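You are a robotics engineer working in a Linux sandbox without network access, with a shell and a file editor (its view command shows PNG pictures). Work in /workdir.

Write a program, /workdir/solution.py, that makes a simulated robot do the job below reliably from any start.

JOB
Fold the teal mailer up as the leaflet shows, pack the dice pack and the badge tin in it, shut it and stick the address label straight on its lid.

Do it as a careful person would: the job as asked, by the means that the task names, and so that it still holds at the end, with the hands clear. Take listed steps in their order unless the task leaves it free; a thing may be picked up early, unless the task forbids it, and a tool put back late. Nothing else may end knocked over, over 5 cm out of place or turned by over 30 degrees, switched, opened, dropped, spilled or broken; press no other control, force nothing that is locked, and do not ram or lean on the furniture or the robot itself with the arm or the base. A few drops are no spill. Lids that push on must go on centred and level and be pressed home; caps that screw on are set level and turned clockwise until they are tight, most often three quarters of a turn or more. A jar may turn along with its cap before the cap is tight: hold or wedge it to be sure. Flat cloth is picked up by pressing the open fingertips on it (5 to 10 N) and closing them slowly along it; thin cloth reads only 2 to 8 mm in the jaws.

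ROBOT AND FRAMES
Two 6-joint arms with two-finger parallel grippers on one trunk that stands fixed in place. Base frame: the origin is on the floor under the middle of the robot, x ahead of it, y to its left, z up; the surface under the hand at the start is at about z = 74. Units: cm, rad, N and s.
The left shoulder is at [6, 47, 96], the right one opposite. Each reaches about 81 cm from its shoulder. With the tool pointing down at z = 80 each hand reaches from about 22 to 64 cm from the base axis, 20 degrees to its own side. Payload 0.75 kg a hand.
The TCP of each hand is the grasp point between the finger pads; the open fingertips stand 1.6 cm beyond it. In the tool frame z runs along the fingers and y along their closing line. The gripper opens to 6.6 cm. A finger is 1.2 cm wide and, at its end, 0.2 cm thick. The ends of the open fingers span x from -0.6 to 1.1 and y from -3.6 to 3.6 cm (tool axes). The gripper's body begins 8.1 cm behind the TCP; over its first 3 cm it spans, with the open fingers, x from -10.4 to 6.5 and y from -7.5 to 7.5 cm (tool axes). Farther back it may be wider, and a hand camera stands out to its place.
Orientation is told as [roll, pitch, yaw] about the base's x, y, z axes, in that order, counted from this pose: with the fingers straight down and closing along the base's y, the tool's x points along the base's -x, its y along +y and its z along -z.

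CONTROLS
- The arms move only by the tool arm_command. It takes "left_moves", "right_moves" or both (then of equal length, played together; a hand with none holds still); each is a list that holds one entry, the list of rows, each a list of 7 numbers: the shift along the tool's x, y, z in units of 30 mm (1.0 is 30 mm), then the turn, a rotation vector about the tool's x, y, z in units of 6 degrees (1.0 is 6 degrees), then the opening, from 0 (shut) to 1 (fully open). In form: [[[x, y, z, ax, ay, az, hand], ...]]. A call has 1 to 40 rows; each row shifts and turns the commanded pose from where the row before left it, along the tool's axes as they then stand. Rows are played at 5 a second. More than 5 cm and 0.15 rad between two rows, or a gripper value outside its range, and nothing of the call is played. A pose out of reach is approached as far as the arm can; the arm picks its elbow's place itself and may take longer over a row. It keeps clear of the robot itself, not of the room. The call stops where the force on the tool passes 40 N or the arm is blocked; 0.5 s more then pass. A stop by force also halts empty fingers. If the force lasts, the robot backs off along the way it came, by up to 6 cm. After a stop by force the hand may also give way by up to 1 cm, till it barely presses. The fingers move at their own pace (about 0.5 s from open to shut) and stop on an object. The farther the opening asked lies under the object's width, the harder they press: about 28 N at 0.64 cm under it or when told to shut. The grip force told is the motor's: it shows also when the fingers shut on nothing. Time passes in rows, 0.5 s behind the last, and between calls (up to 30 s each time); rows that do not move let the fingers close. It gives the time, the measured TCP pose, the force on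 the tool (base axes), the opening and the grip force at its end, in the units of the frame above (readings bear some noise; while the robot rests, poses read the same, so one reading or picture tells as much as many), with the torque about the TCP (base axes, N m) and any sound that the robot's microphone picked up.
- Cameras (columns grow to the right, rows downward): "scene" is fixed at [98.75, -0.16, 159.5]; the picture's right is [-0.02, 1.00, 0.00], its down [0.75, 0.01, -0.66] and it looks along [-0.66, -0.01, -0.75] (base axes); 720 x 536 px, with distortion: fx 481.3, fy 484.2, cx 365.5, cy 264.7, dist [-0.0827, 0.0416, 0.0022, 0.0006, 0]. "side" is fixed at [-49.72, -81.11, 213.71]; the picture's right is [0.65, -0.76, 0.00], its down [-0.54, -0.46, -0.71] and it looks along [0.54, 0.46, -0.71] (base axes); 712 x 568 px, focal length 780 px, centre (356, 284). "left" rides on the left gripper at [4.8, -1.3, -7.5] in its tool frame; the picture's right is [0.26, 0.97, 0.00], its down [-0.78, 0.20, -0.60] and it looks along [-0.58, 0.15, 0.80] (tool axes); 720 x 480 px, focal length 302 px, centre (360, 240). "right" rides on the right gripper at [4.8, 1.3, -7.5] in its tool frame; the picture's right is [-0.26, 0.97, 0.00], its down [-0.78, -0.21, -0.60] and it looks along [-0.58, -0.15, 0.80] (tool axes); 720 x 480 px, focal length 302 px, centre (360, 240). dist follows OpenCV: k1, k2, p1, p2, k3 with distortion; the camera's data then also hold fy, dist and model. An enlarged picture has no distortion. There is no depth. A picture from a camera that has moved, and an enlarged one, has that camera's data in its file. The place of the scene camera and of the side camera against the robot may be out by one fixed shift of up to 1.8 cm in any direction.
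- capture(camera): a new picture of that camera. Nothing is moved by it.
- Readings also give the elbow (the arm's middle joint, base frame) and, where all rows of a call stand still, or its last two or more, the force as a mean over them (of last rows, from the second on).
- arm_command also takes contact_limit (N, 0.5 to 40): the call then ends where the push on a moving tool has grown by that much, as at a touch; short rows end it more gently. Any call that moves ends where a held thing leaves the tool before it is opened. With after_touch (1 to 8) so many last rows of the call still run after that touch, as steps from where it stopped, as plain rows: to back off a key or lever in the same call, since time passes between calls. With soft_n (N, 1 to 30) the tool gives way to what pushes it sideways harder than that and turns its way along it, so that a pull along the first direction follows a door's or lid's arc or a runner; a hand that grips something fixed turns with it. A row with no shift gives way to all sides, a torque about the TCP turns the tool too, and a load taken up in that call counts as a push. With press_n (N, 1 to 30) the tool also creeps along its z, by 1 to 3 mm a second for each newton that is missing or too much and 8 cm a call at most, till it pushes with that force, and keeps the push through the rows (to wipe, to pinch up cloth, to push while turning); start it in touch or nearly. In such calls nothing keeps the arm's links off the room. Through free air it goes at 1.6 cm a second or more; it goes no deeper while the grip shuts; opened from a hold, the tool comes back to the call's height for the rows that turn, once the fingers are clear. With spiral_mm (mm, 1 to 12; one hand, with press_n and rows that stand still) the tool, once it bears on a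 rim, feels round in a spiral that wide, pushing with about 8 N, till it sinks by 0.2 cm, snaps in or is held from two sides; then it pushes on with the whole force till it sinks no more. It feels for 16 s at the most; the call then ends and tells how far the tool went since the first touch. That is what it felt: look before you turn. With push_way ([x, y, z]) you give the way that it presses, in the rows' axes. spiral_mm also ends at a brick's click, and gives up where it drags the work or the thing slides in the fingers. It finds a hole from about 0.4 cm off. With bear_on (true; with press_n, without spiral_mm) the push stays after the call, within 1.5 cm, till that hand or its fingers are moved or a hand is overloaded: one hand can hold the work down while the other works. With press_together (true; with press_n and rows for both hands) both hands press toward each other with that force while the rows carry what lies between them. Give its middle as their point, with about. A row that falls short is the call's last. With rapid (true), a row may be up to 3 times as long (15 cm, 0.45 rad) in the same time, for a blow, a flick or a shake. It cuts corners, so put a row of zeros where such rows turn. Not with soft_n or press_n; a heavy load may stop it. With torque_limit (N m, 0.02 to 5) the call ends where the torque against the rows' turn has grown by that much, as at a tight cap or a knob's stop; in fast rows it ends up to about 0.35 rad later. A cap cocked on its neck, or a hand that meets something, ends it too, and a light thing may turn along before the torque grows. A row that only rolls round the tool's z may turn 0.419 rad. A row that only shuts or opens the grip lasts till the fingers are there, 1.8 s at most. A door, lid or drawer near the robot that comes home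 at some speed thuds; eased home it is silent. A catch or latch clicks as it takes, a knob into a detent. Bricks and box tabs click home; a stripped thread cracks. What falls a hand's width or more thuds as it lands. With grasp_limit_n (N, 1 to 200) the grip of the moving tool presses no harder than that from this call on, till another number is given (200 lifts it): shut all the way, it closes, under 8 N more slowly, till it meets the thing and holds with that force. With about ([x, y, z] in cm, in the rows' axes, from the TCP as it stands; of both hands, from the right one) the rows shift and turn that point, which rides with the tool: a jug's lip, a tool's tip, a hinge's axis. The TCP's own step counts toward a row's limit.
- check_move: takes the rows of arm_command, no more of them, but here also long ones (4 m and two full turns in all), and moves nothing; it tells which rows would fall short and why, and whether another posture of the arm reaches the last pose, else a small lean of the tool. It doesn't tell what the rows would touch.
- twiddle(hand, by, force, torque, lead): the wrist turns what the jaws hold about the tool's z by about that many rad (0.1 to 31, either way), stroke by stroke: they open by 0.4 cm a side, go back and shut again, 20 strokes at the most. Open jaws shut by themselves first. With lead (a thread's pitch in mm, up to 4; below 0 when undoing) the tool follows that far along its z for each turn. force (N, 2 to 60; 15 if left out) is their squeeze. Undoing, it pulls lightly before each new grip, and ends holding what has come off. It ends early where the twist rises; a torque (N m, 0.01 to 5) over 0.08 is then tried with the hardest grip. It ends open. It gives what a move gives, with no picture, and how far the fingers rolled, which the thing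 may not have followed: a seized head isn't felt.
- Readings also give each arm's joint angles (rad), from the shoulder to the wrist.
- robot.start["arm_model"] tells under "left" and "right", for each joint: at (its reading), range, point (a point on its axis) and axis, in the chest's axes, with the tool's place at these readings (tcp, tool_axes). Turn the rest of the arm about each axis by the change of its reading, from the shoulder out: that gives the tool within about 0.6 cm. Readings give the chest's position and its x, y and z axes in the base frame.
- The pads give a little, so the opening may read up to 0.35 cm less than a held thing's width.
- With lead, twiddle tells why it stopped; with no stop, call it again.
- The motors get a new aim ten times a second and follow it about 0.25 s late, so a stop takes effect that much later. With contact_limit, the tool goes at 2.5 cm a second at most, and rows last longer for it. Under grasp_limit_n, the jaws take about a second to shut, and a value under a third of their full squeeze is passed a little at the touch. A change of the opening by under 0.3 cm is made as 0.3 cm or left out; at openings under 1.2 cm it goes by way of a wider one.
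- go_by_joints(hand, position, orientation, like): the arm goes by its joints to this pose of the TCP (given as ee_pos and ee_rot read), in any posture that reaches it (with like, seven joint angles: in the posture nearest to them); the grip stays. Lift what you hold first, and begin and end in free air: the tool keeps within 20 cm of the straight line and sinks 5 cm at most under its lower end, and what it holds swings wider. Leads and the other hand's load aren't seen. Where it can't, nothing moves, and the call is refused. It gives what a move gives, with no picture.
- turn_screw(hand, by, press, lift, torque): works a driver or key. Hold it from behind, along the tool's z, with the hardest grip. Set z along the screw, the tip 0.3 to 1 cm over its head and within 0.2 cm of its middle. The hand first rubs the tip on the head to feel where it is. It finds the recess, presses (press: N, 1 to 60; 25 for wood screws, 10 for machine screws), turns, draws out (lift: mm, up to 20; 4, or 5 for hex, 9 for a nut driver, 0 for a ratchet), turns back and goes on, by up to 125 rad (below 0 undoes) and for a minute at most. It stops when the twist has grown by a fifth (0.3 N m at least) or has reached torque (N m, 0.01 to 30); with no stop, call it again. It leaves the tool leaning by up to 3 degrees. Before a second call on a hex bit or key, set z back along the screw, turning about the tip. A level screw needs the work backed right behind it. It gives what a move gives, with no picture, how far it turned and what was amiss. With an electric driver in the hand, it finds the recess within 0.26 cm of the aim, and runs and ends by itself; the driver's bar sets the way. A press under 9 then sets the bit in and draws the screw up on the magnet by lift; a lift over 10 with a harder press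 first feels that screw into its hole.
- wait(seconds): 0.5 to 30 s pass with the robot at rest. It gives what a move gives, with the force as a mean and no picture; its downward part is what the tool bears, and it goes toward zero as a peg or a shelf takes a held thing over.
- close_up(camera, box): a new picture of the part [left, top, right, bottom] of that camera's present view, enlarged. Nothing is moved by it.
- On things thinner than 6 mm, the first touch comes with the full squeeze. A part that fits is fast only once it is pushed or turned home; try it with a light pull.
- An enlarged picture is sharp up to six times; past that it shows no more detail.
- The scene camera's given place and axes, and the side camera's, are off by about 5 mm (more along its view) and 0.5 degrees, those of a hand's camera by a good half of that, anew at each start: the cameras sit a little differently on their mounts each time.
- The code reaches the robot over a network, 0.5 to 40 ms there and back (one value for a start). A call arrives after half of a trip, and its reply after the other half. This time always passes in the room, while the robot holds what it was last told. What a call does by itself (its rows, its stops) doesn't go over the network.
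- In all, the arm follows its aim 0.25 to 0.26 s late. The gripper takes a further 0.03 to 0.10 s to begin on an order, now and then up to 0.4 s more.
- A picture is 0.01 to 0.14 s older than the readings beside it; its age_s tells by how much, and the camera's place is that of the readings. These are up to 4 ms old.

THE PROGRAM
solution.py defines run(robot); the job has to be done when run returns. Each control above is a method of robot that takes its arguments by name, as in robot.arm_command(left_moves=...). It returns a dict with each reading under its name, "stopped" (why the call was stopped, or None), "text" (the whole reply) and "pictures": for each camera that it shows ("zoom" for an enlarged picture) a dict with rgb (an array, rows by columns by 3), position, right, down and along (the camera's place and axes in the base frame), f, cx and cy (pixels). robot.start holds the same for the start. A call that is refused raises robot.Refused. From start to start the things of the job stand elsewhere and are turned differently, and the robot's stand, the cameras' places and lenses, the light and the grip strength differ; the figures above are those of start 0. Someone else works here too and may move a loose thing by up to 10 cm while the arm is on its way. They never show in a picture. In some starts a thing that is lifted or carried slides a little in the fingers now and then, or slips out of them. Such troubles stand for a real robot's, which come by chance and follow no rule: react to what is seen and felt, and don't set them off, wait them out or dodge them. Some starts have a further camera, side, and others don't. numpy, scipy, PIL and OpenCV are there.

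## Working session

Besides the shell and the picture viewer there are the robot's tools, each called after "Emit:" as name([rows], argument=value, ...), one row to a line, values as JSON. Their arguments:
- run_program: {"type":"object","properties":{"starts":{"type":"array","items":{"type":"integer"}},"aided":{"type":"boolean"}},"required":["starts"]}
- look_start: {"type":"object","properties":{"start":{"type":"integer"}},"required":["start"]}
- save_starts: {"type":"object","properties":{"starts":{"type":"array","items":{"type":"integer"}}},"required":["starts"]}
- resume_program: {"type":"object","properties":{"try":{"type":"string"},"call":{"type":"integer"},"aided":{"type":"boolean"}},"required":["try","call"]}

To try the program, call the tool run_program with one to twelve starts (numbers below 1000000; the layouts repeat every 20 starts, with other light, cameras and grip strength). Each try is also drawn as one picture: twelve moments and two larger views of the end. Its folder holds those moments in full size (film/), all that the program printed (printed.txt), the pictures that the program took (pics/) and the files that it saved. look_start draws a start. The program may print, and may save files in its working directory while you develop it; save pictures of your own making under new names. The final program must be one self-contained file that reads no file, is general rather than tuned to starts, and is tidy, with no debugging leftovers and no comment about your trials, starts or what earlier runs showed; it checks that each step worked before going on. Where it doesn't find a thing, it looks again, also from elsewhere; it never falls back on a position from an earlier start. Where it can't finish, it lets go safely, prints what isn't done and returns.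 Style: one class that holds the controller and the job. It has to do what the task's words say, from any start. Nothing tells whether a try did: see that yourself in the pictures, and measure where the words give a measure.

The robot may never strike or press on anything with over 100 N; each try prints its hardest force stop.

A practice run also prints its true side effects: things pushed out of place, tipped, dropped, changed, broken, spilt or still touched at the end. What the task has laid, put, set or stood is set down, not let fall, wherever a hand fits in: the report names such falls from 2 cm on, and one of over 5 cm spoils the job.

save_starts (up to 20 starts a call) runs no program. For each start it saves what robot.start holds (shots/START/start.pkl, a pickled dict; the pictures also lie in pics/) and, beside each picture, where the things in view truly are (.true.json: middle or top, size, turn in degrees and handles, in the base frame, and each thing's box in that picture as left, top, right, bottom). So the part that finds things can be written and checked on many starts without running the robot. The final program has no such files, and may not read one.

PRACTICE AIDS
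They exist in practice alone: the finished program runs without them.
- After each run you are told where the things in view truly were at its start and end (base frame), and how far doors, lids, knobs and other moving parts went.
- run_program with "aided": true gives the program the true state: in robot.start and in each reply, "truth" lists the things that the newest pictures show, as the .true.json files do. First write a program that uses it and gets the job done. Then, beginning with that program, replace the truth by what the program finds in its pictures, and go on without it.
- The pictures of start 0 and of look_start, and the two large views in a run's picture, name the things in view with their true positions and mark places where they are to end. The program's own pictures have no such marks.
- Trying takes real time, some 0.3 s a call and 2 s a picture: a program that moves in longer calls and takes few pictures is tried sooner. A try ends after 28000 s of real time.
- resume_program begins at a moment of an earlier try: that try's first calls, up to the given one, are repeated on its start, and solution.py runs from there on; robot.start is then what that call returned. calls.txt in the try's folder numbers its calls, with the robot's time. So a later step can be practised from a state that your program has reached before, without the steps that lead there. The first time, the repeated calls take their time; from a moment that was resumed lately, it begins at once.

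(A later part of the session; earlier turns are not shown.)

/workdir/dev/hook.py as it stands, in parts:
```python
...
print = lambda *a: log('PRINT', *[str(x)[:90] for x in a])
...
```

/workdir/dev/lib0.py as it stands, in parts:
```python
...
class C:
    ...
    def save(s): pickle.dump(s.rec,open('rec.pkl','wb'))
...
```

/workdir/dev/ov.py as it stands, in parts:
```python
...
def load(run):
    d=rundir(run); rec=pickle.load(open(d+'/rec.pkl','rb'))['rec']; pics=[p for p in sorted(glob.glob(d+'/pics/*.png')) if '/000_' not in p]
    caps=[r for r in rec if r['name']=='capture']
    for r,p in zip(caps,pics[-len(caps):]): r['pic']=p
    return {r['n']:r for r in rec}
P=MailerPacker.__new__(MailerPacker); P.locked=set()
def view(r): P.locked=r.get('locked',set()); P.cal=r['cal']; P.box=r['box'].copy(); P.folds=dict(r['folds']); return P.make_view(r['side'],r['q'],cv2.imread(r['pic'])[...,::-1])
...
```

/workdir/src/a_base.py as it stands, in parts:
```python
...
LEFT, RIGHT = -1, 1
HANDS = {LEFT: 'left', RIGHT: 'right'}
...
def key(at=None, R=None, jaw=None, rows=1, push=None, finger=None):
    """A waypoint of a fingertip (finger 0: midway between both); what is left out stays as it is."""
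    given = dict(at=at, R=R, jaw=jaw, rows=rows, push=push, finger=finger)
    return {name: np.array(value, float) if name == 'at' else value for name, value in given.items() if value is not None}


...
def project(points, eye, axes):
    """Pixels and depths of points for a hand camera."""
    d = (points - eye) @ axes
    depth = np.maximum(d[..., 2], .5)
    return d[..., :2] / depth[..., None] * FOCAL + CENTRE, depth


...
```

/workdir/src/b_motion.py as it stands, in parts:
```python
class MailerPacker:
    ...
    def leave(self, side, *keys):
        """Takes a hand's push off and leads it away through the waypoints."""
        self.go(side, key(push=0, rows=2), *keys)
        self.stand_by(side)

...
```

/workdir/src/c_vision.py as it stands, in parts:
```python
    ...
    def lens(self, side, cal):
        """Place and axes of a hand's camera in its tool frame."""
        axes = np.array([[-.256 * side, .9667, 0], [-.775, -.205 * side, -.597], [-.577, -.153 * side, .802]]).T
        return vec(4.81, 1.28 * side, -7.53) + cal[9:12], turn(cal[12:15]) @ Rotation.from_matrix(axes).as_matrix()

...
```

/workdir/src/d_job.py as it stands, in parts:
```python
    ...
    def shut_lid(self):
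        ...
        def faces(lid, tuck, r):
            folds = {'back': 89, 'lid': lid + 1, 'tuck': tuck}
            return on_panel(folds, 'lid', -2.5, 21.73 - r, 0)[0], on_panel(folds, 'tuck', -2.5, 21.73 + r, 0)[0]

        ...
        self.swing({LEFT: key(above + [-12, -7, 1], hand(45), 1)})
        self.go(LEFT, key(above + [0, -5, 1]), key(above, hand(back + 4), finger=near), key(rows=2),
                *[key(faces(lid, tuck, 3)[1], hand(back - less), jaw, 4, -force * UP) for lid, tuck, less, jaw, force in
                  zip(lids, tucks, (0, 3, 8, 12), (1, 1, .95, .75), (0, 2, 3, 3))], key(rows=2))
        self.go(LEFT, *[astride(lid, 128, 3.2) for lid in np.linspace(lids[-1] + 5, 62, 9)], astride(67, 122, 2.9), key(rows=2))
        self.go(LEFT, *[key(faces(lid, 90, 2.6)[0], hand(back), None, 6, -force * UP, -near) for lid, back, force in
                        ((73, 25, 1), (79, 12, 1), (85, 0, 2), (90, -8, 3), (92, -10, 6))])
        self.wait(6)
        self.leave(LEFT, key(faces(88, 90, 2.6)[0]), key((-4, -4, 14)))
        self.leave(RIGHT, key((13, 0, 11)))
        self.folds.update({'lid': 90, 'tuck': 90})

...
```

View /workdir/v/a.png

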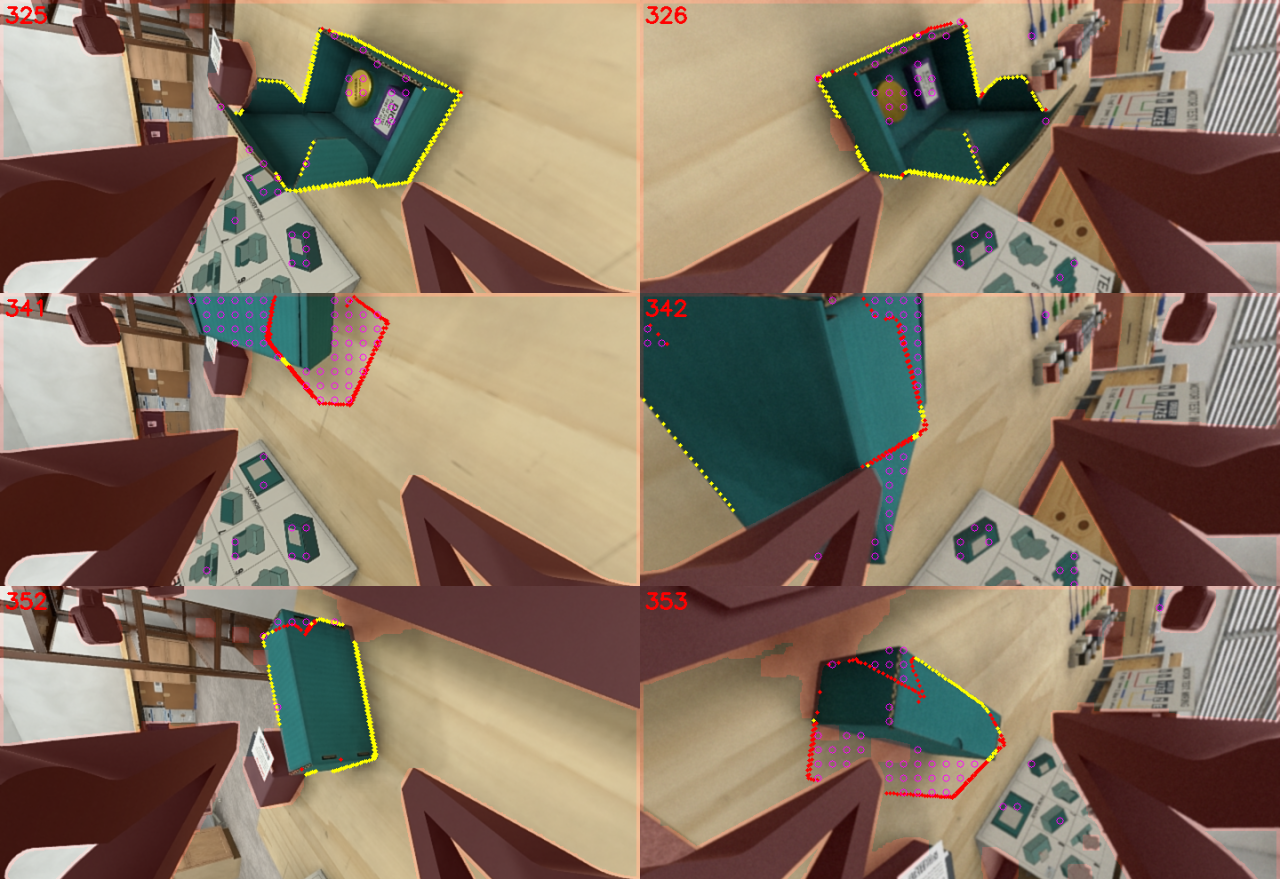

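```bash
cd /workdir && python3 -c "
from PIL import Image
d='runs/075_start17/pics/'
im=Image.new('RGB',(1440,720))
im.paste(Image.open(d+'391_right.png').crop((100,0,400,300)).resize((720,720),Image.LANCZOS),(0,0))
im.paste(Image.open(d+'390_left.png').crop((150,0,390,240)).resize((720,720),Image.LANCZOS),(720,0))
im.save('v/a.png')"
python3 - <<'E'
import pickle,glob,numpy as np
for d in sorted(glob.glob('/workdir/runs/0[67][58]_*')):
    rec=pickle.load(open(d+'/rec.pkl','rb'))['rec']
    for r in rec:
        if r['name']=='wait' and ('shut_lid' in r['where'] or 'crease_tuck' in r['where']): print(d[-11:],r['where'][5:14],np.round(r['tip'][1],2),np.round(r['F'][1]),end=' | ')
    print()
E
```

```text
/065_start1 crease_tu [ 9.03 -0.01  6.17] [-2. -1. 14.] | /065_start1 shut_lid< [9.04 0.01 6.19] [ 0.  1. 15.] | 
/065_start2 crease_tu [ 8.97 -0.08  6.09] [ 1.  1. 11.] | /065_start2 shut_lid< [8.97 0.04 6.05] [ 1.  2. 12.] | 




/065_start8 crease_tu [9.05 0.12 6.07] [-5. -2. 14.] | /065_start8 shut_lid< [9.02 0.16 6.13] [-1. -1. 14.] | 
068_start10 crease_tu [9.37 0.15 6.02] [-1.  0. 13.] | 068_start10 shut_lid< [9.32 0.21 6.06] [-4. -2. 15.] | 

068_start12 crease_tu [9.26 0.1  6.09] [-3. -1. 14.] | 068_start12 shut_lid< [9.01 0.2  6.18] [-0.  1. 14.] | 
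068_start13 crease_tu [ 8.9  -0.03  6.2 ] [ 2.  4. 11.] | 068_start13 shut_lid< [ 8.84 -0.21  6.15] [-0.  2. 13.] | 
068_start14 crease_tu [9.36 0.18 6.  ] [ 0.  2. 11.] | 068_start14 shut_lid< [ 9.96 -0.36  4.53] [1. 1. 2.] | 
068_start15 crease_tu [8.98 0.17 6.1 ] [-1.  1. 14.] | 068_start15 shut_lid< [9.13 0.27 6.14] [-0.  0. 15.] | 

/068_start9 crease_tu [8.94 0.05 6.11] [-1.  0. 12.] | /068_start9 shut_lid< [8.95 0.24 6.18] [-0.  1. 13.] | 
075_start17 crease_tu [9.13 0.12 6.2 ] [-1.  0. 15.] | 075_start17 shut_lid< [9.07 0.12 6.14] [ 0.  0. 15.] | 
075_start18 crease_tu [ 9.28 -0.05  6.07] [ 1.  1. 11.] | 075_start18 shut_lid< [9.17 0.   6.03] [-3. -2. 14.] | 
075_start19 crease_tu [9.01 0.1  6.03] [-2.  1. 14.] | 075_start19 shut_lid< [8.98 0.17 6.13] [ 1.  2. 11.] | 
075_start20 crease_tu [9.23 0.19 5.99] [-2. -1. 14.] | 075_start20 shut_lid< [ 9.94 -0.36  4.64] [-1. -1.  3.] | 
075_start24 crease_tu [ 9.02 -0.16  6.17] [-1.  0. 12.] | 075_start24 shut_lid< [ 8.97 -0.04  6.2 ] [-3. -0. 15.] | 

/075_start3 crease_tu [9.26 0.   6.02] [-0. -1. 13.] | /075_start3 shut_lid< [9.42 0.3  6.09] [-2. -2. 15.] | 
075_start31 crease_tu [ 9.16 -0.09  6.07] [-3. -2. 16.] | 075_start31 shut_lid< [ 9.26 -0.06  5.91] [-3. -3. 13.] | 
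```

View /workdir/v/a.png

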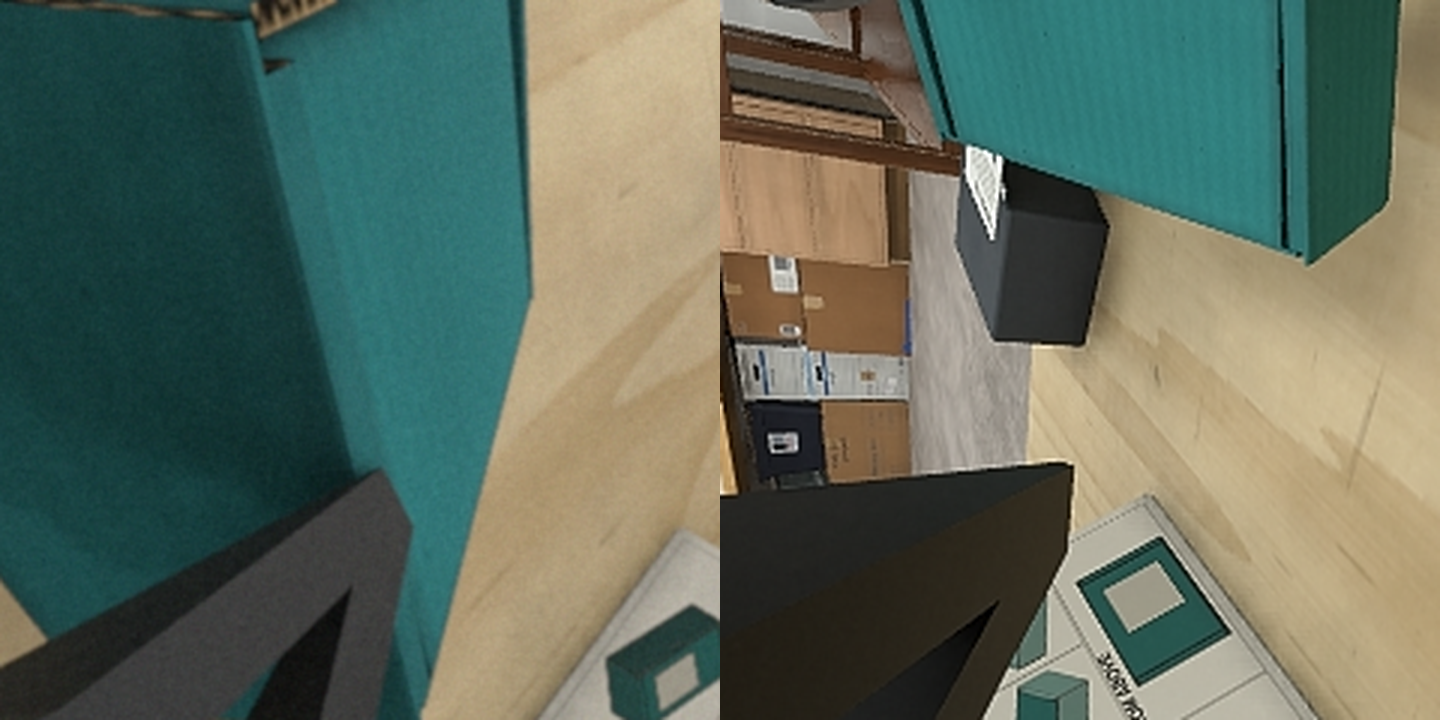

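```bash
cd /workdir && python3 - <<'E'
import sys; sys.path.insert(0,'dev'); from sub import *
sub("""        self.leave(LEFT, key(faces(88, 90, 2.6)[0]), key((-4, -4, 14)))
        self.leave(RIGHT, key((13, 0, 11)))
""","""        self.leave(RIGHT, key((10, 0, 7.4), rows=5), key((13, 0, 11)))
        self.leave(LEFT, key(faces(88, 90, 2.6)[0]), key((-4, -4, 14)))
""")
E
dev/mk 13 13 075_start17 s326; dev/l 075_start25 5 10 | cut -c1-200; dev/rd 075_start25 250 268
```

```text
075_start17 call 326
/workdir/runs/075_start25
== 5 folding the left ears @165 t=412 cpu=39
178 fold_ears [0.2 -0.3 -0.2] 254 96 4 | bw 83/82 lfe 88/91 lbe 86/87 rbe -37/-35
== 6 raising the left wall @178 t=454 cpu=43
185 pry_side [0.2 -0.3 0.7] 254 96 5 | low 12/13
192 leave [0.2 -0.2 0.6] 268 95 5 | low 48/48
200 leave [0.2 -0.3 -0.1] 283 95 8 | low 47/48 lwt 41/40
== 7 locking the left wall @200 t=506 cpu=46
204 CLICK roll_side<lock_side<_run_code
211 leave [0.1 -0.2 -0.1] 220 79 8 | bw 84/88 low 91/90 lwt 93/93 liw 93/86
== 8 folding the right ears @213 t=560 cpu=48
218 _run_code [0.3 0.2 0.0] 170 64 13 | bw 90/88 rbe -44/-35
229 fold_ears [0.0 0 -0.3] 291 83 22 | rfe 90/95 rbe 79/80
== 9 raising the right wall @229 t=602 cpu=53
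236 pry_side [0.1 -0.1 0.5] 295 83 23 | row 11/12
243 leave [0.1 0.0 -0.5] 298 83 20 | rbe 84/90 row 48/90
246 _run_code [0.1 0 -0.5] 193 85 13 |
254 leave [0.0 0.0 0.2] 277 83 22 | row 48/52 rwt 39/40
== 10 locking the right wall @254 t=659 cpu=57
262 leave [0.1 0 0.2] 224 80 21 | rfe 92/89 row 51/51 rwt 85/55 riw 11/49
280 leave [0.1 0 -0.3] 210 74 25 | rfe 91/95 rbe 84/80 row 74/10 rwt 82/72 riw 2/42
298 leave [1.6 0.1 3.1] 95 48 28 | fw 77/88 row 78/13 rwt 62/77 riw 2/45
PRINT Trying again: the mailer does not look as expected
309 lock_side [0.1 -0.2 -0.8] 256 66 34 | row 63/14 rwt 93/76 riw 37/45
329 leave [0.1 -0.1 0] 145 59 27 | rfe 77/76 row 45/6 rwt 33/75 riw 9/44
PRINT Trying again: the mailer does not look as expected
340 lock_side [0.0 -0.1 0.2] 302 64 43 | row 98/8 rwt 37/75 riw -2/44
PRINT Not done: locking the right wall packing folding the wings shutting the lid sticking t
END 346 t 924.3
250 wait 650 | L w0.87 F 1 3 14 @ -8.9 -1.1 3.8 e -0.4 0.1 0.0 | R w0.24 F -5 -12 3 @ 12.9 -0.8 5.2 e -0.4 0.2 0.3
251 leave 654 | L w0.87 F 1 4 14 @ -8.8 -1.2 3.8 e -0.3 0.0 0.0 | R w2.67 F 7 13 -3 @ 12.2 -2.8 13.1 e -0.1 0.2 0.1
252 swing 659 | L w0.87 F 1 3 13 @ -8.8 -1.2 3.8 e -0.3 0.0 0.0 | R w6.58 F 8 8 -3 @ 15.1 -6.3 16.1 e -0.1 0.2 0.1
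255 swing 664 | L w0.87 F -0 3 14 @ -8.9 -1.1 3.8 e -0.3 0.1 0.0 | R w6.58 F -5 -7 2 @ 14.4 -1.0 14.0 e -0.1 0.0 0.0
256 roll_side 670 | L w0.87 F 1 3 13 @ -8.9 -1.1 3.8 e -0.3 0.0 0.0 | R w3.63 F -5 -10 5 @ 6.5 -0.8 1.8 e -0.0 0.2 0.3
257 roll_side 673 | L w0.87 F 0 3 15 @ -8.9 -1.1 3.8 e -0.3 0.0 0.0 | R w1.74 F 5 12 -5 @ 8.7 -0.8 2.0 e -0.3 0.2 0.5
258 roll_side 676 | L w0.87 F 1 1 13 @ -8.9 -1.2 3.8 e -0.3 0.0 0.0 | R w2.69 F 6 12 -7 @ 8.9 -4.2 8.5 e -0.1 -0.2 0.0
259 leave 678 | L w0.87 F 1 1 13 @ -8.9 -1.2 3.8 e -0.3 0.0 0.0 | R w2.69 F 0 1 -7 @ 8.9 -2.9 10.1 e -0.1 0.1 0.1
260 swing 683 | L w0.87 F 1 1 14 @ -8.8 -1.1 3.9 e -0.2 0.0 0.1 | R w6.59 F 8 8 -2 @ 15.0 -6.6 16.0 e -0.1 0.1 0.0
263 swing 689 | L w0.87 F 1 1 14 @ -8.9 -1.1 3.9 e -0.2 0.0 0.1 | R w6.59 F -5 -8 2 @ 14.4 -1.1 14.1 e -0.1 -0.1 0.1
264 roll_side 695 | L w0.88 F 0 4 17 @ -9.6 -0.7 3.8 e -0.9 0.4 0.0 | R w3.56 F -4 -11 7 @ 7.0 0.0 1.9 e 0.5 1.0 0.4
265 roll_side 698 | L w0.87 F 1 3 15 @ -9.4 -0.9 3.8 e -0.7 0.2 -0.0 | R w0.21 F 6 13 1 @ 8.5 -0.6 2.2 e -0.5 0.4 0.7
266 roll_side 701 | L w0.87 F 1 2 14 @ -9.4 -0.9 3.8 e -0.7 0.2 -0.0 | R w0.22 F 1 -3 25 @ 8.7 -0.5 1.8 e -0.3 0.5 0.8
267 roll_side 703 | L w0.87 F 2 4 15 @ -9.4 -0.9 3.8 e -0.7 0.2 -0.0 | R w0.22 F 5 4 28 @ 8.6 -0.6 1.8 e -0.4 0.4 0.8
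268 roll_side 706 | L w0.87 F 1 4 15 @ -9.4 -0.9 3.8 e -0.7 0.2 -0.0 | R w0.24 F 3 0 29 @ 8.6 -0.6 1.9 e -0.4 0.4 0.9
```

Emit:
resume_program(try="075_start17", call=326, aided=true)

```text
start 17: the program ran to its end; ended at 946 s after 22 calls; force stops 0; side effects: none; picture: runs/076_start17/film.png
truly, at the start (base frame, cm): teal mailer middle [27.7, -2.0, 74.1], turned -76.0 degrees; dice pack middle [38.9, 36.6, 74.9], turned 100.0 degrees; teal mailer inside top [28.1, -1.9, 74.3], turned -76.0 degrees; badge tin middle [62.2, 31.9, 74.8], turned 169.0 degrees; address label middle [45.2, -48.6, 81.5], turned -107.0 degrees; teal mailer right outer wall middle [30.7, -13.9, 74.1], turned to -0.0 degrees (shut 90.0, open 0.0); teal mailer right wall top middle [31.4, -17.1, 74.1], turned to 0.0 degrees (shut 90.0, open 0.0); teal mailer right inner wall middle [32.2, -20.2, 74.1], turned to 0.0 degrees (shut 90.0, open 0.0); teal mailer right back ear middle [38.4, -11.1, 74.1], turned to 0.0 degrees (shut 90.0, open 0.0); teal mailer right front ear middle [22.5, -15.0, 74.1], turned to -0.0 degrees (shut 90.0, open 0.0); teal mailer left lid wing middle [41.4, 12.0, 74.1], turned to 0.0 degrees (shut 90.0, open 0.0); teal mailer left back ear middle [33.0, 11.0, 74.1], turned to 0.0 degrees (shut 90.0, open 0.0); teal mailer back wall middle [35.9, 0.0, 74.1], turned to -0.0 degrees (shut 90.0, open 0.0); teal mailer left inner wall middle [23.3, 16.3, 74.1], turned to 0.0 degrees (shut 90.0, open 0.0); teal mailer right lid wing middle [46.3, -8.1, 74.1], turned to 0.0 degrees (shut 90.0, open 0.0); teal mailer front wall middle [19.6, -3.9, 74.1], turned to 0.0 degrees (shut 90.0, open 0.0)
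truly, at the end (base frame, cm): teal mailer middle [37.1, 1.7, 74.1], turned -91.0 degrees; dice pack middle [36.8, 5.2, 75.2], turned -1.0 degrees; teal mailer inside top [37.5, 1.7, 74.3], turned -91.0 degrees; badge tin middle [36.3, -1.4, 75.1], turned -150.0 degrees; address label middle [45.2, -48.6, 81.5], turned -107.0 degrees; teal mailer left wall top middle [37.4, 10.8, 80.0], turned to 91.4 degrees (shut 90.0, open 0.0); teal mailer right wall top middle [36.9, -7.3, 80.0], turned to 93.6 degrees (shut 90.0, open 0.0); teal mailer left front ear middle [34.3, 10.8, 77.0], turned to 89.5 degrees (shut 90.0, open 0.0); teal mailer left outer wall middle [37.4, 11.1, 77.1], turned to 89.5 degrees (shut 90.0, open 0.0); teal mailer left inner wall middle [37.3, 10.4, 77.1], turned to 88.0 degrees (shut 90.0, open 0.0); teal mailer left lid wing middle [37.4, 9.6, 77.7], turned to 100.2 degrees (shut 90.0, open 0.0); teal mailer left back ear middle [40.3, 10.7, 76.9], turned to 89.5 degrees (shut 90.0, open 0.0); teal mailer right front ear middle [33.8, -7.2, 77.0], turned to 89.5 degrees (shut 90.0, open 0.0); teal mailer right outer wall middle [36.9, -7.6, 77.1], turned to 89.5 degrees (shut 90.0, open 0.0); teal mailer right inner wall middle [36.9, -6.9, 77.1], turned to 85.7 degrees (shut 90.0, open 0.0); teal mailer right lid wing middle [37.0, -6.1, 77.7], turned to 100.3 degrees (shut 90.0, open 0.0)
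truly, parts that move: teal mailer right outer wall turns from 90 (shut) to 0 (open) degrees: -0 at the start, -3.6 to 90.4 on the way, 89.5 at the end; teal mailer right wall top turns from 90 (shut) to 0 (open) degrees: 0 at the start, -0.8 to 99 on the way, 93.6 at the end; teal mailer right inner wall turns from 90 (shut) to 0 (open) degrees: 0 at the start, 0 to 109.1 on the way, 85.7 at the end; teal mailer right back ear turns from 90 (shut) to 0 (open) degrees: 0 at the start, -77.2 to 146.3 on the way, 89.5 at the end; teal mailer right front ear turns from 90 (shut) to 0 (open) degrees: -0 at the start, -53.5 to 166.4 on the way, 89.5 at the end; teal mailer left lid wing turns from 90 (shut) to 0 (open) degrees: 0 at the start, -5.4 to 172 on the way, 100.2 at the end; teal mailer left back ear turns from 90 (shut) to 0 (open) degrees: 0 at the start, -77.2 to 152.7 on the way, 89.5 at the end; teal mailer back wall turns from 90 (shut) to 0 (open) degrees: -0 at the start, -0.1 to 162.2 on the way, 91.3 at the end
```

```bash
cd /workdir && dev/l | cut -c1-200; dev/rd . 332 341; python3 dev/ov.py 075_start25 254 262 280; grep -n "CURL" -A8 src/a_base.py | head -40
```

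```text
/workdir/runs/076_start17
== 13 shutting the lid @326 t=878 cpu=0
332 STOP row 10 (left hand): the held thing left the tool; the commanded  shut_lid<next_step<shut
342 leave [0.0 0.1 0] 377 86 9 | l 84/91 tf 87/88
PRINT The mailer is folded packed shut and labelled.
END 348 t 945.7
332 shut_lid 907 | L w3.06 F -2 4 -1 @ -2.6 -1.7 8.7 e -0.1 0.7 2.8 | R w0.00 F -1 -0 2 @ 9.0 0.0 6.2 e -0.1 0.0 -0.1
333 jump 908 | L w3.08 F -4 9 3 @ -2.5 -1.9 8.0 e -0.0 0.4 2.1 | R w0.00 F -2 -1 1 @ 9.0 0.0 6.2 e -0.1 0.0 -0.0
334 jump 909 | L w3.08 F -6 10 3 @ -2.6 -1.9 7.9 e -0.1 0.4 1.9 | R w0.00 F 4 2 14 @ 9.0 0.1 6.2 e -0.0 0.1 -0.0
335 shut_lid 914 | L w3.07 F -6 8 6 @ -2.6 -2.2 5.8 e -0.1 0.1 -0.1 | R w0.00 F 1 1 15 @ 9.0 0.1 6.2 e -0.0 0.1 -0.0
336 wait 920 | L w3.05 F -5 5 7 @ -2.6 -2.2 5.8 e -0.1 0.2 -0.1 | R w0.00 F 1 1 13 @ 9.1 0.1 6.1 e 0.0 0.1 -0.1
337 leave 922 | L w3.04 F -4 4 7 @ -2.5 -2.2 5.9 e -0.0 0.1 -0.0 | R w0.00 F 10 8 -7 @ 13.0 0.2 11.1 e -0.0 0.2 0.1
338 swing 924 | L w3.02 F -4 5 7 @ -2.5 -2.2 5.9 e -0.0 0.1 -0.0 | R w6.60 F 10 6 -2 @ 19.0 -3.7 22.1 e -0.1 0.0 0.1
339 leave 926 | L w3.06 F 11 -14 -3 @ -3.9 -4.0 13.9 e 0.1 0.0 -0.1 | R w6.60 F 11 5 -4 @ 19.0 -3.8 22.0 e -0.0 -0.1 0.0
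340 swing 930 | L w6.56 F 10 -1 -4 @ -18.8 -4.3 21.9 e 0.1 -0.0 -0.1 | R w6.60 F 9 5 -4 @ 19.0 -3.9 22.1 e -0.0 -0.1 0.1
319:CURL = ((14.5, 10, 20, 16, 1, 0, 0), (11, 9.8, 20, 16, 1, .5, 0), (8, 9, 18, 20, 1, .8, -.3), (6, 7.5, 16, 23, 1, .5, -.8),
320-        (4.8, 5.8, 14, 25, 1, 0, -1.5), (4.6, 3.8, 12, 26, .95, -.7, -2), (5.3, 2.2, 8, 26, .78, -1.5, -1.5),
321-        (6.5, 1.5, 3, 26, .55, -1, 0))
322:CURL_AGAIN = ((14, 8.5, 48, 0, 1, 0, 0), (9.5, 8.5, 48, 0, 1, .5, 0), (7, 8, 46, 5, .72, 1, 0), (5.8, 6.4, 25, 18, .68, .5, -1),
323:              (5.2, 3.8, 12, 25, .78, -.5, -2)) + CURL[-2:]
324-LABEL_SPOT = vec(1.8, -.3, LID_TOP)
325-LABEL_CORNER = vec(2.9, -2.6, 0)
326-
327-
328-def beside(side, x, z):
329-    """A point in the plane in which the side walls are worked, x out from the middle."""
330-    return vec(side * x, -1, z)
331-
```

View /workdir/v/a.png

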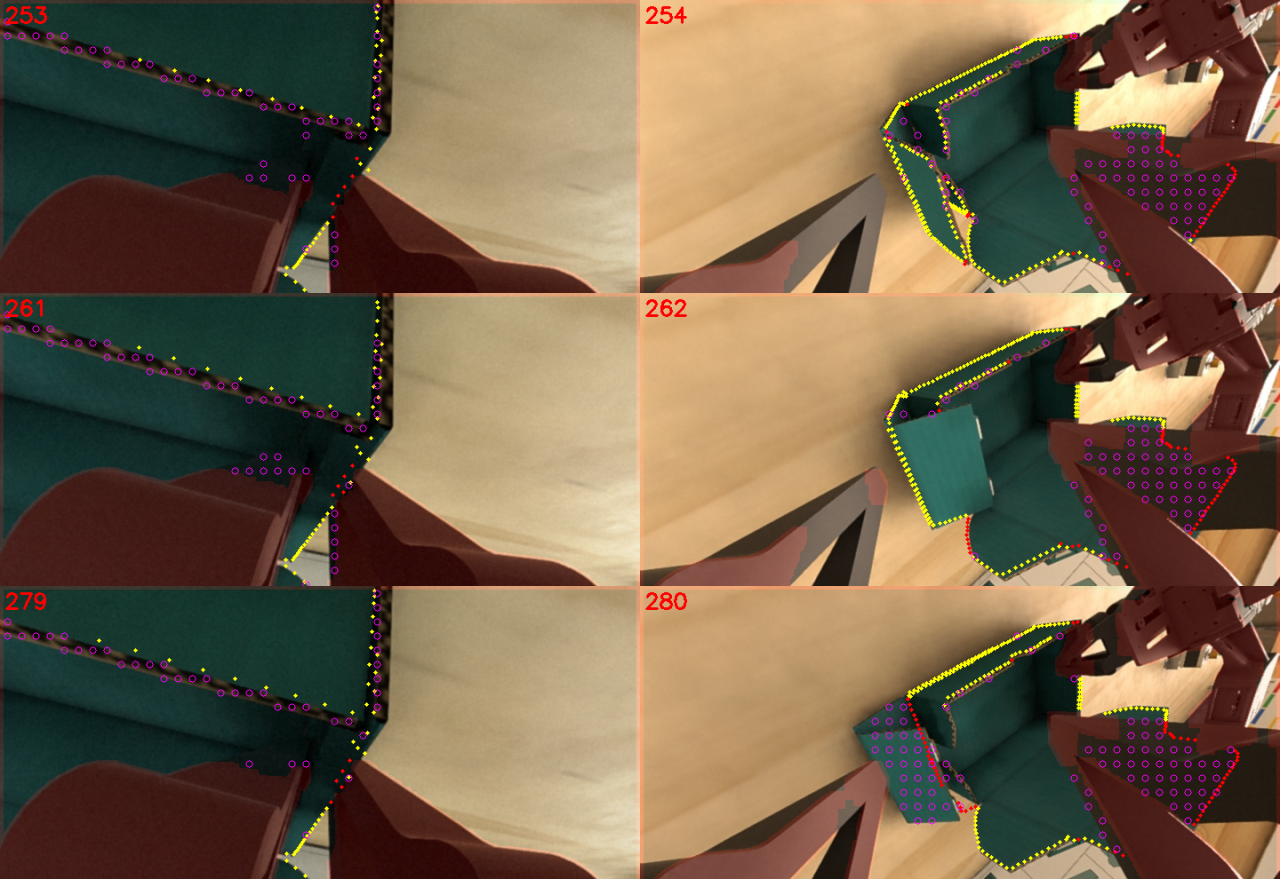

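```bash
cd /workdir; python3 - <<'E'
import pickle,glob,numpy as np
for d in sorted(glob.glob('/workdir/runs/0[67][58]_*')):
    rec=pickle.load(open(d+'/rec.pkl','rb'))['rec']
    out=[]
    for i,r in enumerate(rec):
        if r['where'].startswith('roll_side') and rec[i-1]['where'].startswith('swing<roll_side'):
            k=0 if r['goal'][0][0]<0 and r['goal'][0][2]<2 else 1
            q=rec[i+1]
            n=0
            while i+2+n<len(rec) and rec[i+2+n]['where'].startswith('roll_side'): n+=1
            out.append('%s w%.2f e%s->%s n%d'%('LR'[k],q['w'][k],np.round(r['tip'][k]-r['goal'][k],1)[[0,2]],np.round(q['tip'][k]-q['goal'][k],1)[[0,2]],n))
    print(d[-11:],' | '.join(out[:4]))
E
grep -n "FINGER_RIM\|HAND_CORNERS\|FINGER_WAY\|^TIP\|^SPAN\|def fingertip\|def lower\|def lean\|def tilt" -A3 src/a_base.py | head -80
```

```text
/065_start0 
/065_start1 L w1.20 e[0.1 0.1]->[0.  0.4] n1 | L w0.84 e[-0.3  0.1]->[-0.1  0.1] n3 | R w0.85 e[-0.1  0.4]->[0.  0.5] n3
/065_start2 L w0.85 e[-0.3  0.1]->[-0.1  0.2] n3 | R w0.85 e[-0.3  0.2]->[-0.   0.3] n3
/065_start4 L w0.83 e[0.1 0.3]->[0.  0.1] n3 | L w0.20 e[-0.5  0.3]->[0.2 0.4] n3 | L w0.20 e[-0.3  0.1]->[0.1 0.2] n3 | L w0.20 e[-0.3 -0.1]->[-0.   0.2] n3
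/065_start5 L w0.82 e[-0.1  0.3]->[-0.1  0.1] n3 | L w5.37 e[-2.2 -0. ]->[-2.5 -0. ] n1 | L w0.20 e[-0.4  0.1]->[0.1 0.3] n3 | L w0.20 e[-0.4  0.1]->[0.1 0.2] n3
/065_start6 
/065_start7 L w2.45 e[0.1 0.2]->[0.4 0.1] n0 | L w4.99 e[-0.   0.3]->[0.  0.3] n1 | L w0.22 e[-0.7  0.3]->[0.2 0.5] n3 | L w0.22 e[-0.4  0. ]->[0.1 0.1] n3
/065_start8 L w0.84 e[-0.   0.5]->[-0.1  0.5] n3 | R w0.84 e[0.  0.2]->[0.1 0.4] n3
068_start10 L w0.82 e[-0.2  0.1]->[-0.1  0.3] n3 | R w0.83 e[0.2 0.3]->[-0.   0.6] n3
068_start11 L w0.87 e[-0.1  0.2]->[-0.1  0.3] n3 | R w0.83 e[0.1 0.1]->[0.1 0.3] n3
068_start12 L w0.83 e[0.  0.1]->[0.1 0.2] n3 | R w0.86 e[0.1 0.2]->[0.  0.4] n3
068_start13 L w0.84 e[0.  0.2]->[-0.2  0.4] n3 | R w0.84 e[-0.1  0.2]->[0.  0.3] n3
068_start14 L w0.88 e[-0.3  0.2]->[-0.   0.4] n3 | R w0.80 e[0.1 0.4]->[-0.   0.6] n3
068_start15 L w0.85 e[-0.   0.2]->[-0.   0.2] n3 | R w0.82 e[-0.   0.1]->[0.  0.3] n3
068_start16 L w0.84 e[-0.   0.3]->[-0.   0.3] n3 | L w0.19 e[-0.5  0.5]->[0.3 0.6] n3 | L w0.19 e[-0.4  0.2]->[-0.1  0.3] n3 | L w0.19 e[-0.4  0.2]->[0.  0.3] n3
/068_start9 L w0.84 e[-0.2  0.4]->[-0.2  0.3] n3 | R w0.84 e[0.  0.4]->[-0.1  0.6] n3
075_start17 L w0.84 e[0.1 0.3]->[-0.   0.2] n4 | R w0.84 e[0.1 0.2]->[0.1 0.5] n3
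075_start18 L w0.83 e[-0.1  0.1]->[-0.2  0.2] n5 | R w0.83 e[0.1 0.2]->[0.  0.5] n4
075_start19 L w0.86 e[-0.2  0.2]->[0.1 0.3] n7 | R w0.82 e[0.  0.2]->[-0.1  0.5] n3
075_start20 L w0.88 e[-0.1  0.2]->[-0.3  0.2] n10 | R w0.84 e[0.2 0.2]->[0.  0.5] n4
075_start24 L w0.84 e[-0.3  0.2]->[-0.1  0.2] n5 | R w0.80 e[0.  0.3]->[-0.1  0.4] n5
075_start25 L w0.85 e[-0.1  0.2]->[-0.2  0.3] n3 | R w1.74 e[-0.   0.3]->[-0.3  0.5] n1 | R w0.21 e[0.5 0.4]->[-0.5  0.7] n10 | R w0.22 e[0.3 0.2]->[-0.1  0.3] n10
/075_start3 L w0.86 e[-0.3  0.1]->[-0.1  0.1] n10 | R w0.82 e[0.  0.3]->[0.1 0.5] n7
075_start31 L w0.86 e[-0.3  0.1]->[-0.1  0.3] n3 | R w0.82 e[0.1 0.2]->[-0.1  0.4] n8
32:TIP, SPAN = np.array([.31, 0, 1.6]), 6.6
33:HAND_CORNERS = np.array([(x, y * side, z) for side in HANDS for x, y, z in
34-                         ((-10.4, 2.3, -8.1), (6.5, 2.8, -7.4), (0, 7.7, -8.1), (-2.4, 5.6, -5.1), (2.3, 5.6, -5.1))])
35-PLATFORM, LEAFLET = (18, 83.3), np.array([63, -7, 91.])
36-FOCAL, CENTRE = 302.1, np.array([359.5, 239.5])
--
71:def lean(side, inward, back=0, roll=0):
72-    """Tool axes: the tip leans inward and toward the lid; at roll 0 the jaws close along X."""
73-    return ry(side * inward) @ rx(back) @ rz(90 - side * roll) @ DOWN
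74-
--
76:def tilt(side, by, azimuth, roll=0):
77-    """Tool axes: the tip leans by an angle toward an azimuth counted from inward toward the lid."""
78-    a = np.radians(azimuth)
79-    return turn(np.radians(by) * vec(np.sin(a), side * np.cos(a), 0)) @ rz(90 - side * roll) @ DOWN
--
82:def lower(R):
83-    """Which finger's tip is the lower one."""
84-    return -np.sign(R[2, 1])
85-
--
87:def fingertip(opening, finger):
88-    return TIP + [0, finger * (opening * SPAN / 2 + .1), 0]
89-
90-
--
230:FINGER_RIM, FINGER_WAY = finger_rims()
231-GRID = np.mgrid[8:720:16, 8:480:16].reshape(2, -1).T.astype(float)
232-
233-
```

```bash
cd /workdir && nproc; sed -n 205,232p src/a_base.py; cat > dev/t6.py <<'E'
import sys; sys.path.insert(0,'/workdir/dev')
from ov import *
for d in sorted(glob.glob('/workdir/runs/0[67][58]_*')):
    R=load(os.path.basename(d)); out=[]
    for side in HANDS:
        fs=[];ts=[];cs=[]
        for r in [r for r in R.values() if r['name']=='capture' and r['side']==side and r['w'][side>0]>6.4][::6]:
            v=view(r); im=v['image']; cy=(im[...,1]+im[...,2])/2; t=(cy-im[...,0])/(cy+12)
            m=np.zeros(t.shape,np.uint8)
            for f in (-1,1):
                pts=np.array([(x,f*(3.3+y),z) for x0,x1,th,z in ((-.18,.8,.2,1.6),(-2.4,2.3,1.9,-5.1)) for x in (x0,x1) for y in (0,th)])
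                cv2.fillConvexPoly(m,cv2.convexHull(project(pts,*P.lens(side,r['cal'][side]))[0].astype(np.int32)),1)
            k=(m>0)&(im.max(2)<130)&(t<.25); fs.append(np.r_[np.percentile(t[k],(3,50,97)),np.percentile(im.max(2)[k],98)/100])
            k=(m==0)&(im.max(2)>130); ts.append(np.median(t[k])); k=t>.3; cs.append(np.percentile(t[k],(10,50)) if k.sum()>3000 else [np.nan]*2)
        out.append('%s fing %s tab %.2f card %s'%('LR'[side>0],np.round(np.median(fs,0),2),np.median(ts),np.round(np.nanmedian(cs,0),2)))
    print(d[-7:],*out)
E
python3 dev/t6.py 2>&1 | grep -v Warn
```

```text
2
    return np.array(points), np.array(normals)


def blank_rims():
    rims = [rim_points(PANELS[name][3], .5) for name in NAMES]
    points, normals = (np.vstack(part) for part in zip(*rims))
    panel = np.concatenate([np.full(len(rim[0]), i) for i, rim in enumerate(rims)])
    return points, normals, panel, panel_at(points + normals * .1) < 0


RIM, RIM_NORMAL, RIM_PANEL, RIM_CUT = blank_rims()


def finger_rims():
    """Points on the outline of the open fingers as a hand camera sees them, and the outline's direction."""
    points, directions = [], []
    for finger in (1, -1):
        a, b, c = vec(-.176, 3.338, 1.588), vec(.803, 3.338, 1.588), vec(.803, 3.612, 1.588)
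        for start, end, steps in ((a, b, np.linspace(.2, .8, 8)), (a + [-1.05, .282, -3], a, np.linspace(0, .9, 10)),
                                  (c, c + [.538, .975, -2.5], np.linspace(.12, 1, 10))):
            points += [(start + (end - start) * u) * [1, finger, 1] for u in steps]
            directions += [unit(end - start) * [finger, 1, finger]] * len(steps)
    return np.array(points), np.array(directions)


FINGER_RIM, FINGER_WAY = finger_rims()
GRID = np.mgrid[8:720:16, 8:480:16].reshape(2, -1).T.astype(float)

_start0 L fing [-0.22 -0.05  0.03  0.87] tab -0.20 card [0.42 0.47] R fing [-0.17 -0.05 -0.    0.97] tab -0.18 card [0.42 0.46]
_start1 L fing [-0.31 -0.1   0.    1.03] tab -0.30 card [0.4  0.44] R fing [-0.18 -0.05  0.04  1.26] tab -0.15 card [0.41 0.47]
_start2 L fing [-0.22 -0.05  0.04  0.75] tab -0.17 card [0.43 0.48] R fing [-0.14 -0.    0.04  0.72] tab -0.16 card [0.43 0.47]
_start4 L fing [-0.29 -0.07  0.05  1.1 ] tab -0.23 card [0.42 0.47] R fing [-0.2  -0.04  0.03  0.98] tab -0.22 card [0.42 0.46]
_start5 L fing [-0.3  -0.12 -0.02  0.95] tab -0.30 card [0.39 0.43] R fing [-0.2  -0.04  0.03  0.97] tab -0.21 card [0.43 0.47]
_start6 L fing [-0.25 -0.11 -0.01  0.86] tab -0.22 card [0.41 0.45] R fing [-0.18 -0.06  0.01  0.99] tab -0.07 card [0.43 0.46]
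_start7 L fing [-0.2  -0.03  0.05  0.96] tab -0.20 card [0.43 0.48] R fing [-0.13  0.01  0.06  0.95] tab -0.16 card [0.46 0.49]
_start8 L fing [-0.2  -0.03  0.06  0.94] tab -0.19 card [0.43 0.48] R fing [-0.22 -0.08 -0.01  0.93] tab -0.25 card [0.41 0.45]
start10 L fing [-0.17 -0.03  0.08  0.92] tab -0.17 card [0.44 0.49] R fing [-0.15 -0.    0.06  0.98] tab -0.16 card [0.45 0.48]
start11 L fing [-0.25 -0.11 -0.02  1.1 ] tab -0.25 card [0.41 0.46] R fing [-0.19 -0.05  0.03  0.88] tab -0.18 card [0.43 0.47]
start12 L fing [-0.21 -0.03  0.05  0.88] tab -0.21 card [0.43 0.47] R fing [-0.11  0.02  0.09  0.98] tab -0.13 card [0.46 0.5 ]
start13 L fing [-0.37 -0.18 -0.06  0.93] tab -0.34 card [0.37 0.41] R fing [-0.25 -0.1   0.02  1.24] tab -0.21 card [0.39 0.44]
start14 L fing [-0.23 -0.06  0.02  0.82] tab -0.23 card [0.42 0.46] R fing [-0.2  -0.04  0.04  1.03] tab -0.16 card [0.43 0.47]
start15 L fing [-0.38 -0.18 -0.05  0.83] tab -0.31 card [0.37 0.42] R fing [-0.15 -0.05  0.04  0.87] tab -0.12 card [0.43 0.47]
start16 L fing [-0.27 -0.11 -0.    0.77] tab -0.23 card [0.41 0.45] R fing [-0.21 -0.06  0.01  0.87] tab -0.11 card [0.42 0.46]
_start9 L fing [-0.28 -0.08  0.    0.99] tab -0.26 card [0.42 0.46] R fing [-0.04  0.09  0.16  0.88] tab -0.05 card [0.46 0.54]
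start17 L fing [-0.25 -0.05  0.03  0.99] tab -0.23 card [0.43 0.47] R fing [-0.22 -0.03  0.04  0.99] tab -0.21 card [0.42 0.47]
start18 L fing [-0.31 -0.12 -0.03  0.96] tab -0.30 card [0.39 0.43] R fing [-0.24 -0.11 -0.05  0.94] tab -0.27 card [0.39 0.43]
start19 L fing [-0.16 -0.01  0.08  1.12] tab -0.16 card [0.43 0.49] R fing [-0.19 -0.03  0.03  1.02] tab -0.21 card [0.43 0.47]
start20 L fing [-0.28 -0.11 -0.03  1.07] tab -0.29 card [0.4  0.43] R fing [-0.19 -0.05  0.03  0.93] tab -0.22 card [0.42 0.46]
start24 L fing [-0.21 -0.02  0.08  1.1 ] tab -0.18 card [0.44 0.49] R fing [-0.2  -0.05  0.    0.85] tab -0.23 card [0.42 0.46]
start25 L fing [-0.27 -0.09  0.    0.95] tab -0.27 card [0.4  0.44] R fing [-0.37 -0.23 -0.16  1.09] tab -0.42 card [0.34 0.37]
_start3 L fing [-0.19 -0.    0.09  1.03] tab -0.17 card [0.45 0.5 ] R fing [-0.09  0.05  0.11  0.86] tab -0.06 card [0.47 0.52]
start31 L fing [-0.19 -0.    0.09  1.03] tab -0.17 card [0.45 0.5 ] R fing [-0.09  0.05  0.11  0.86] tab -0.06 card [0.47 0.52]
```

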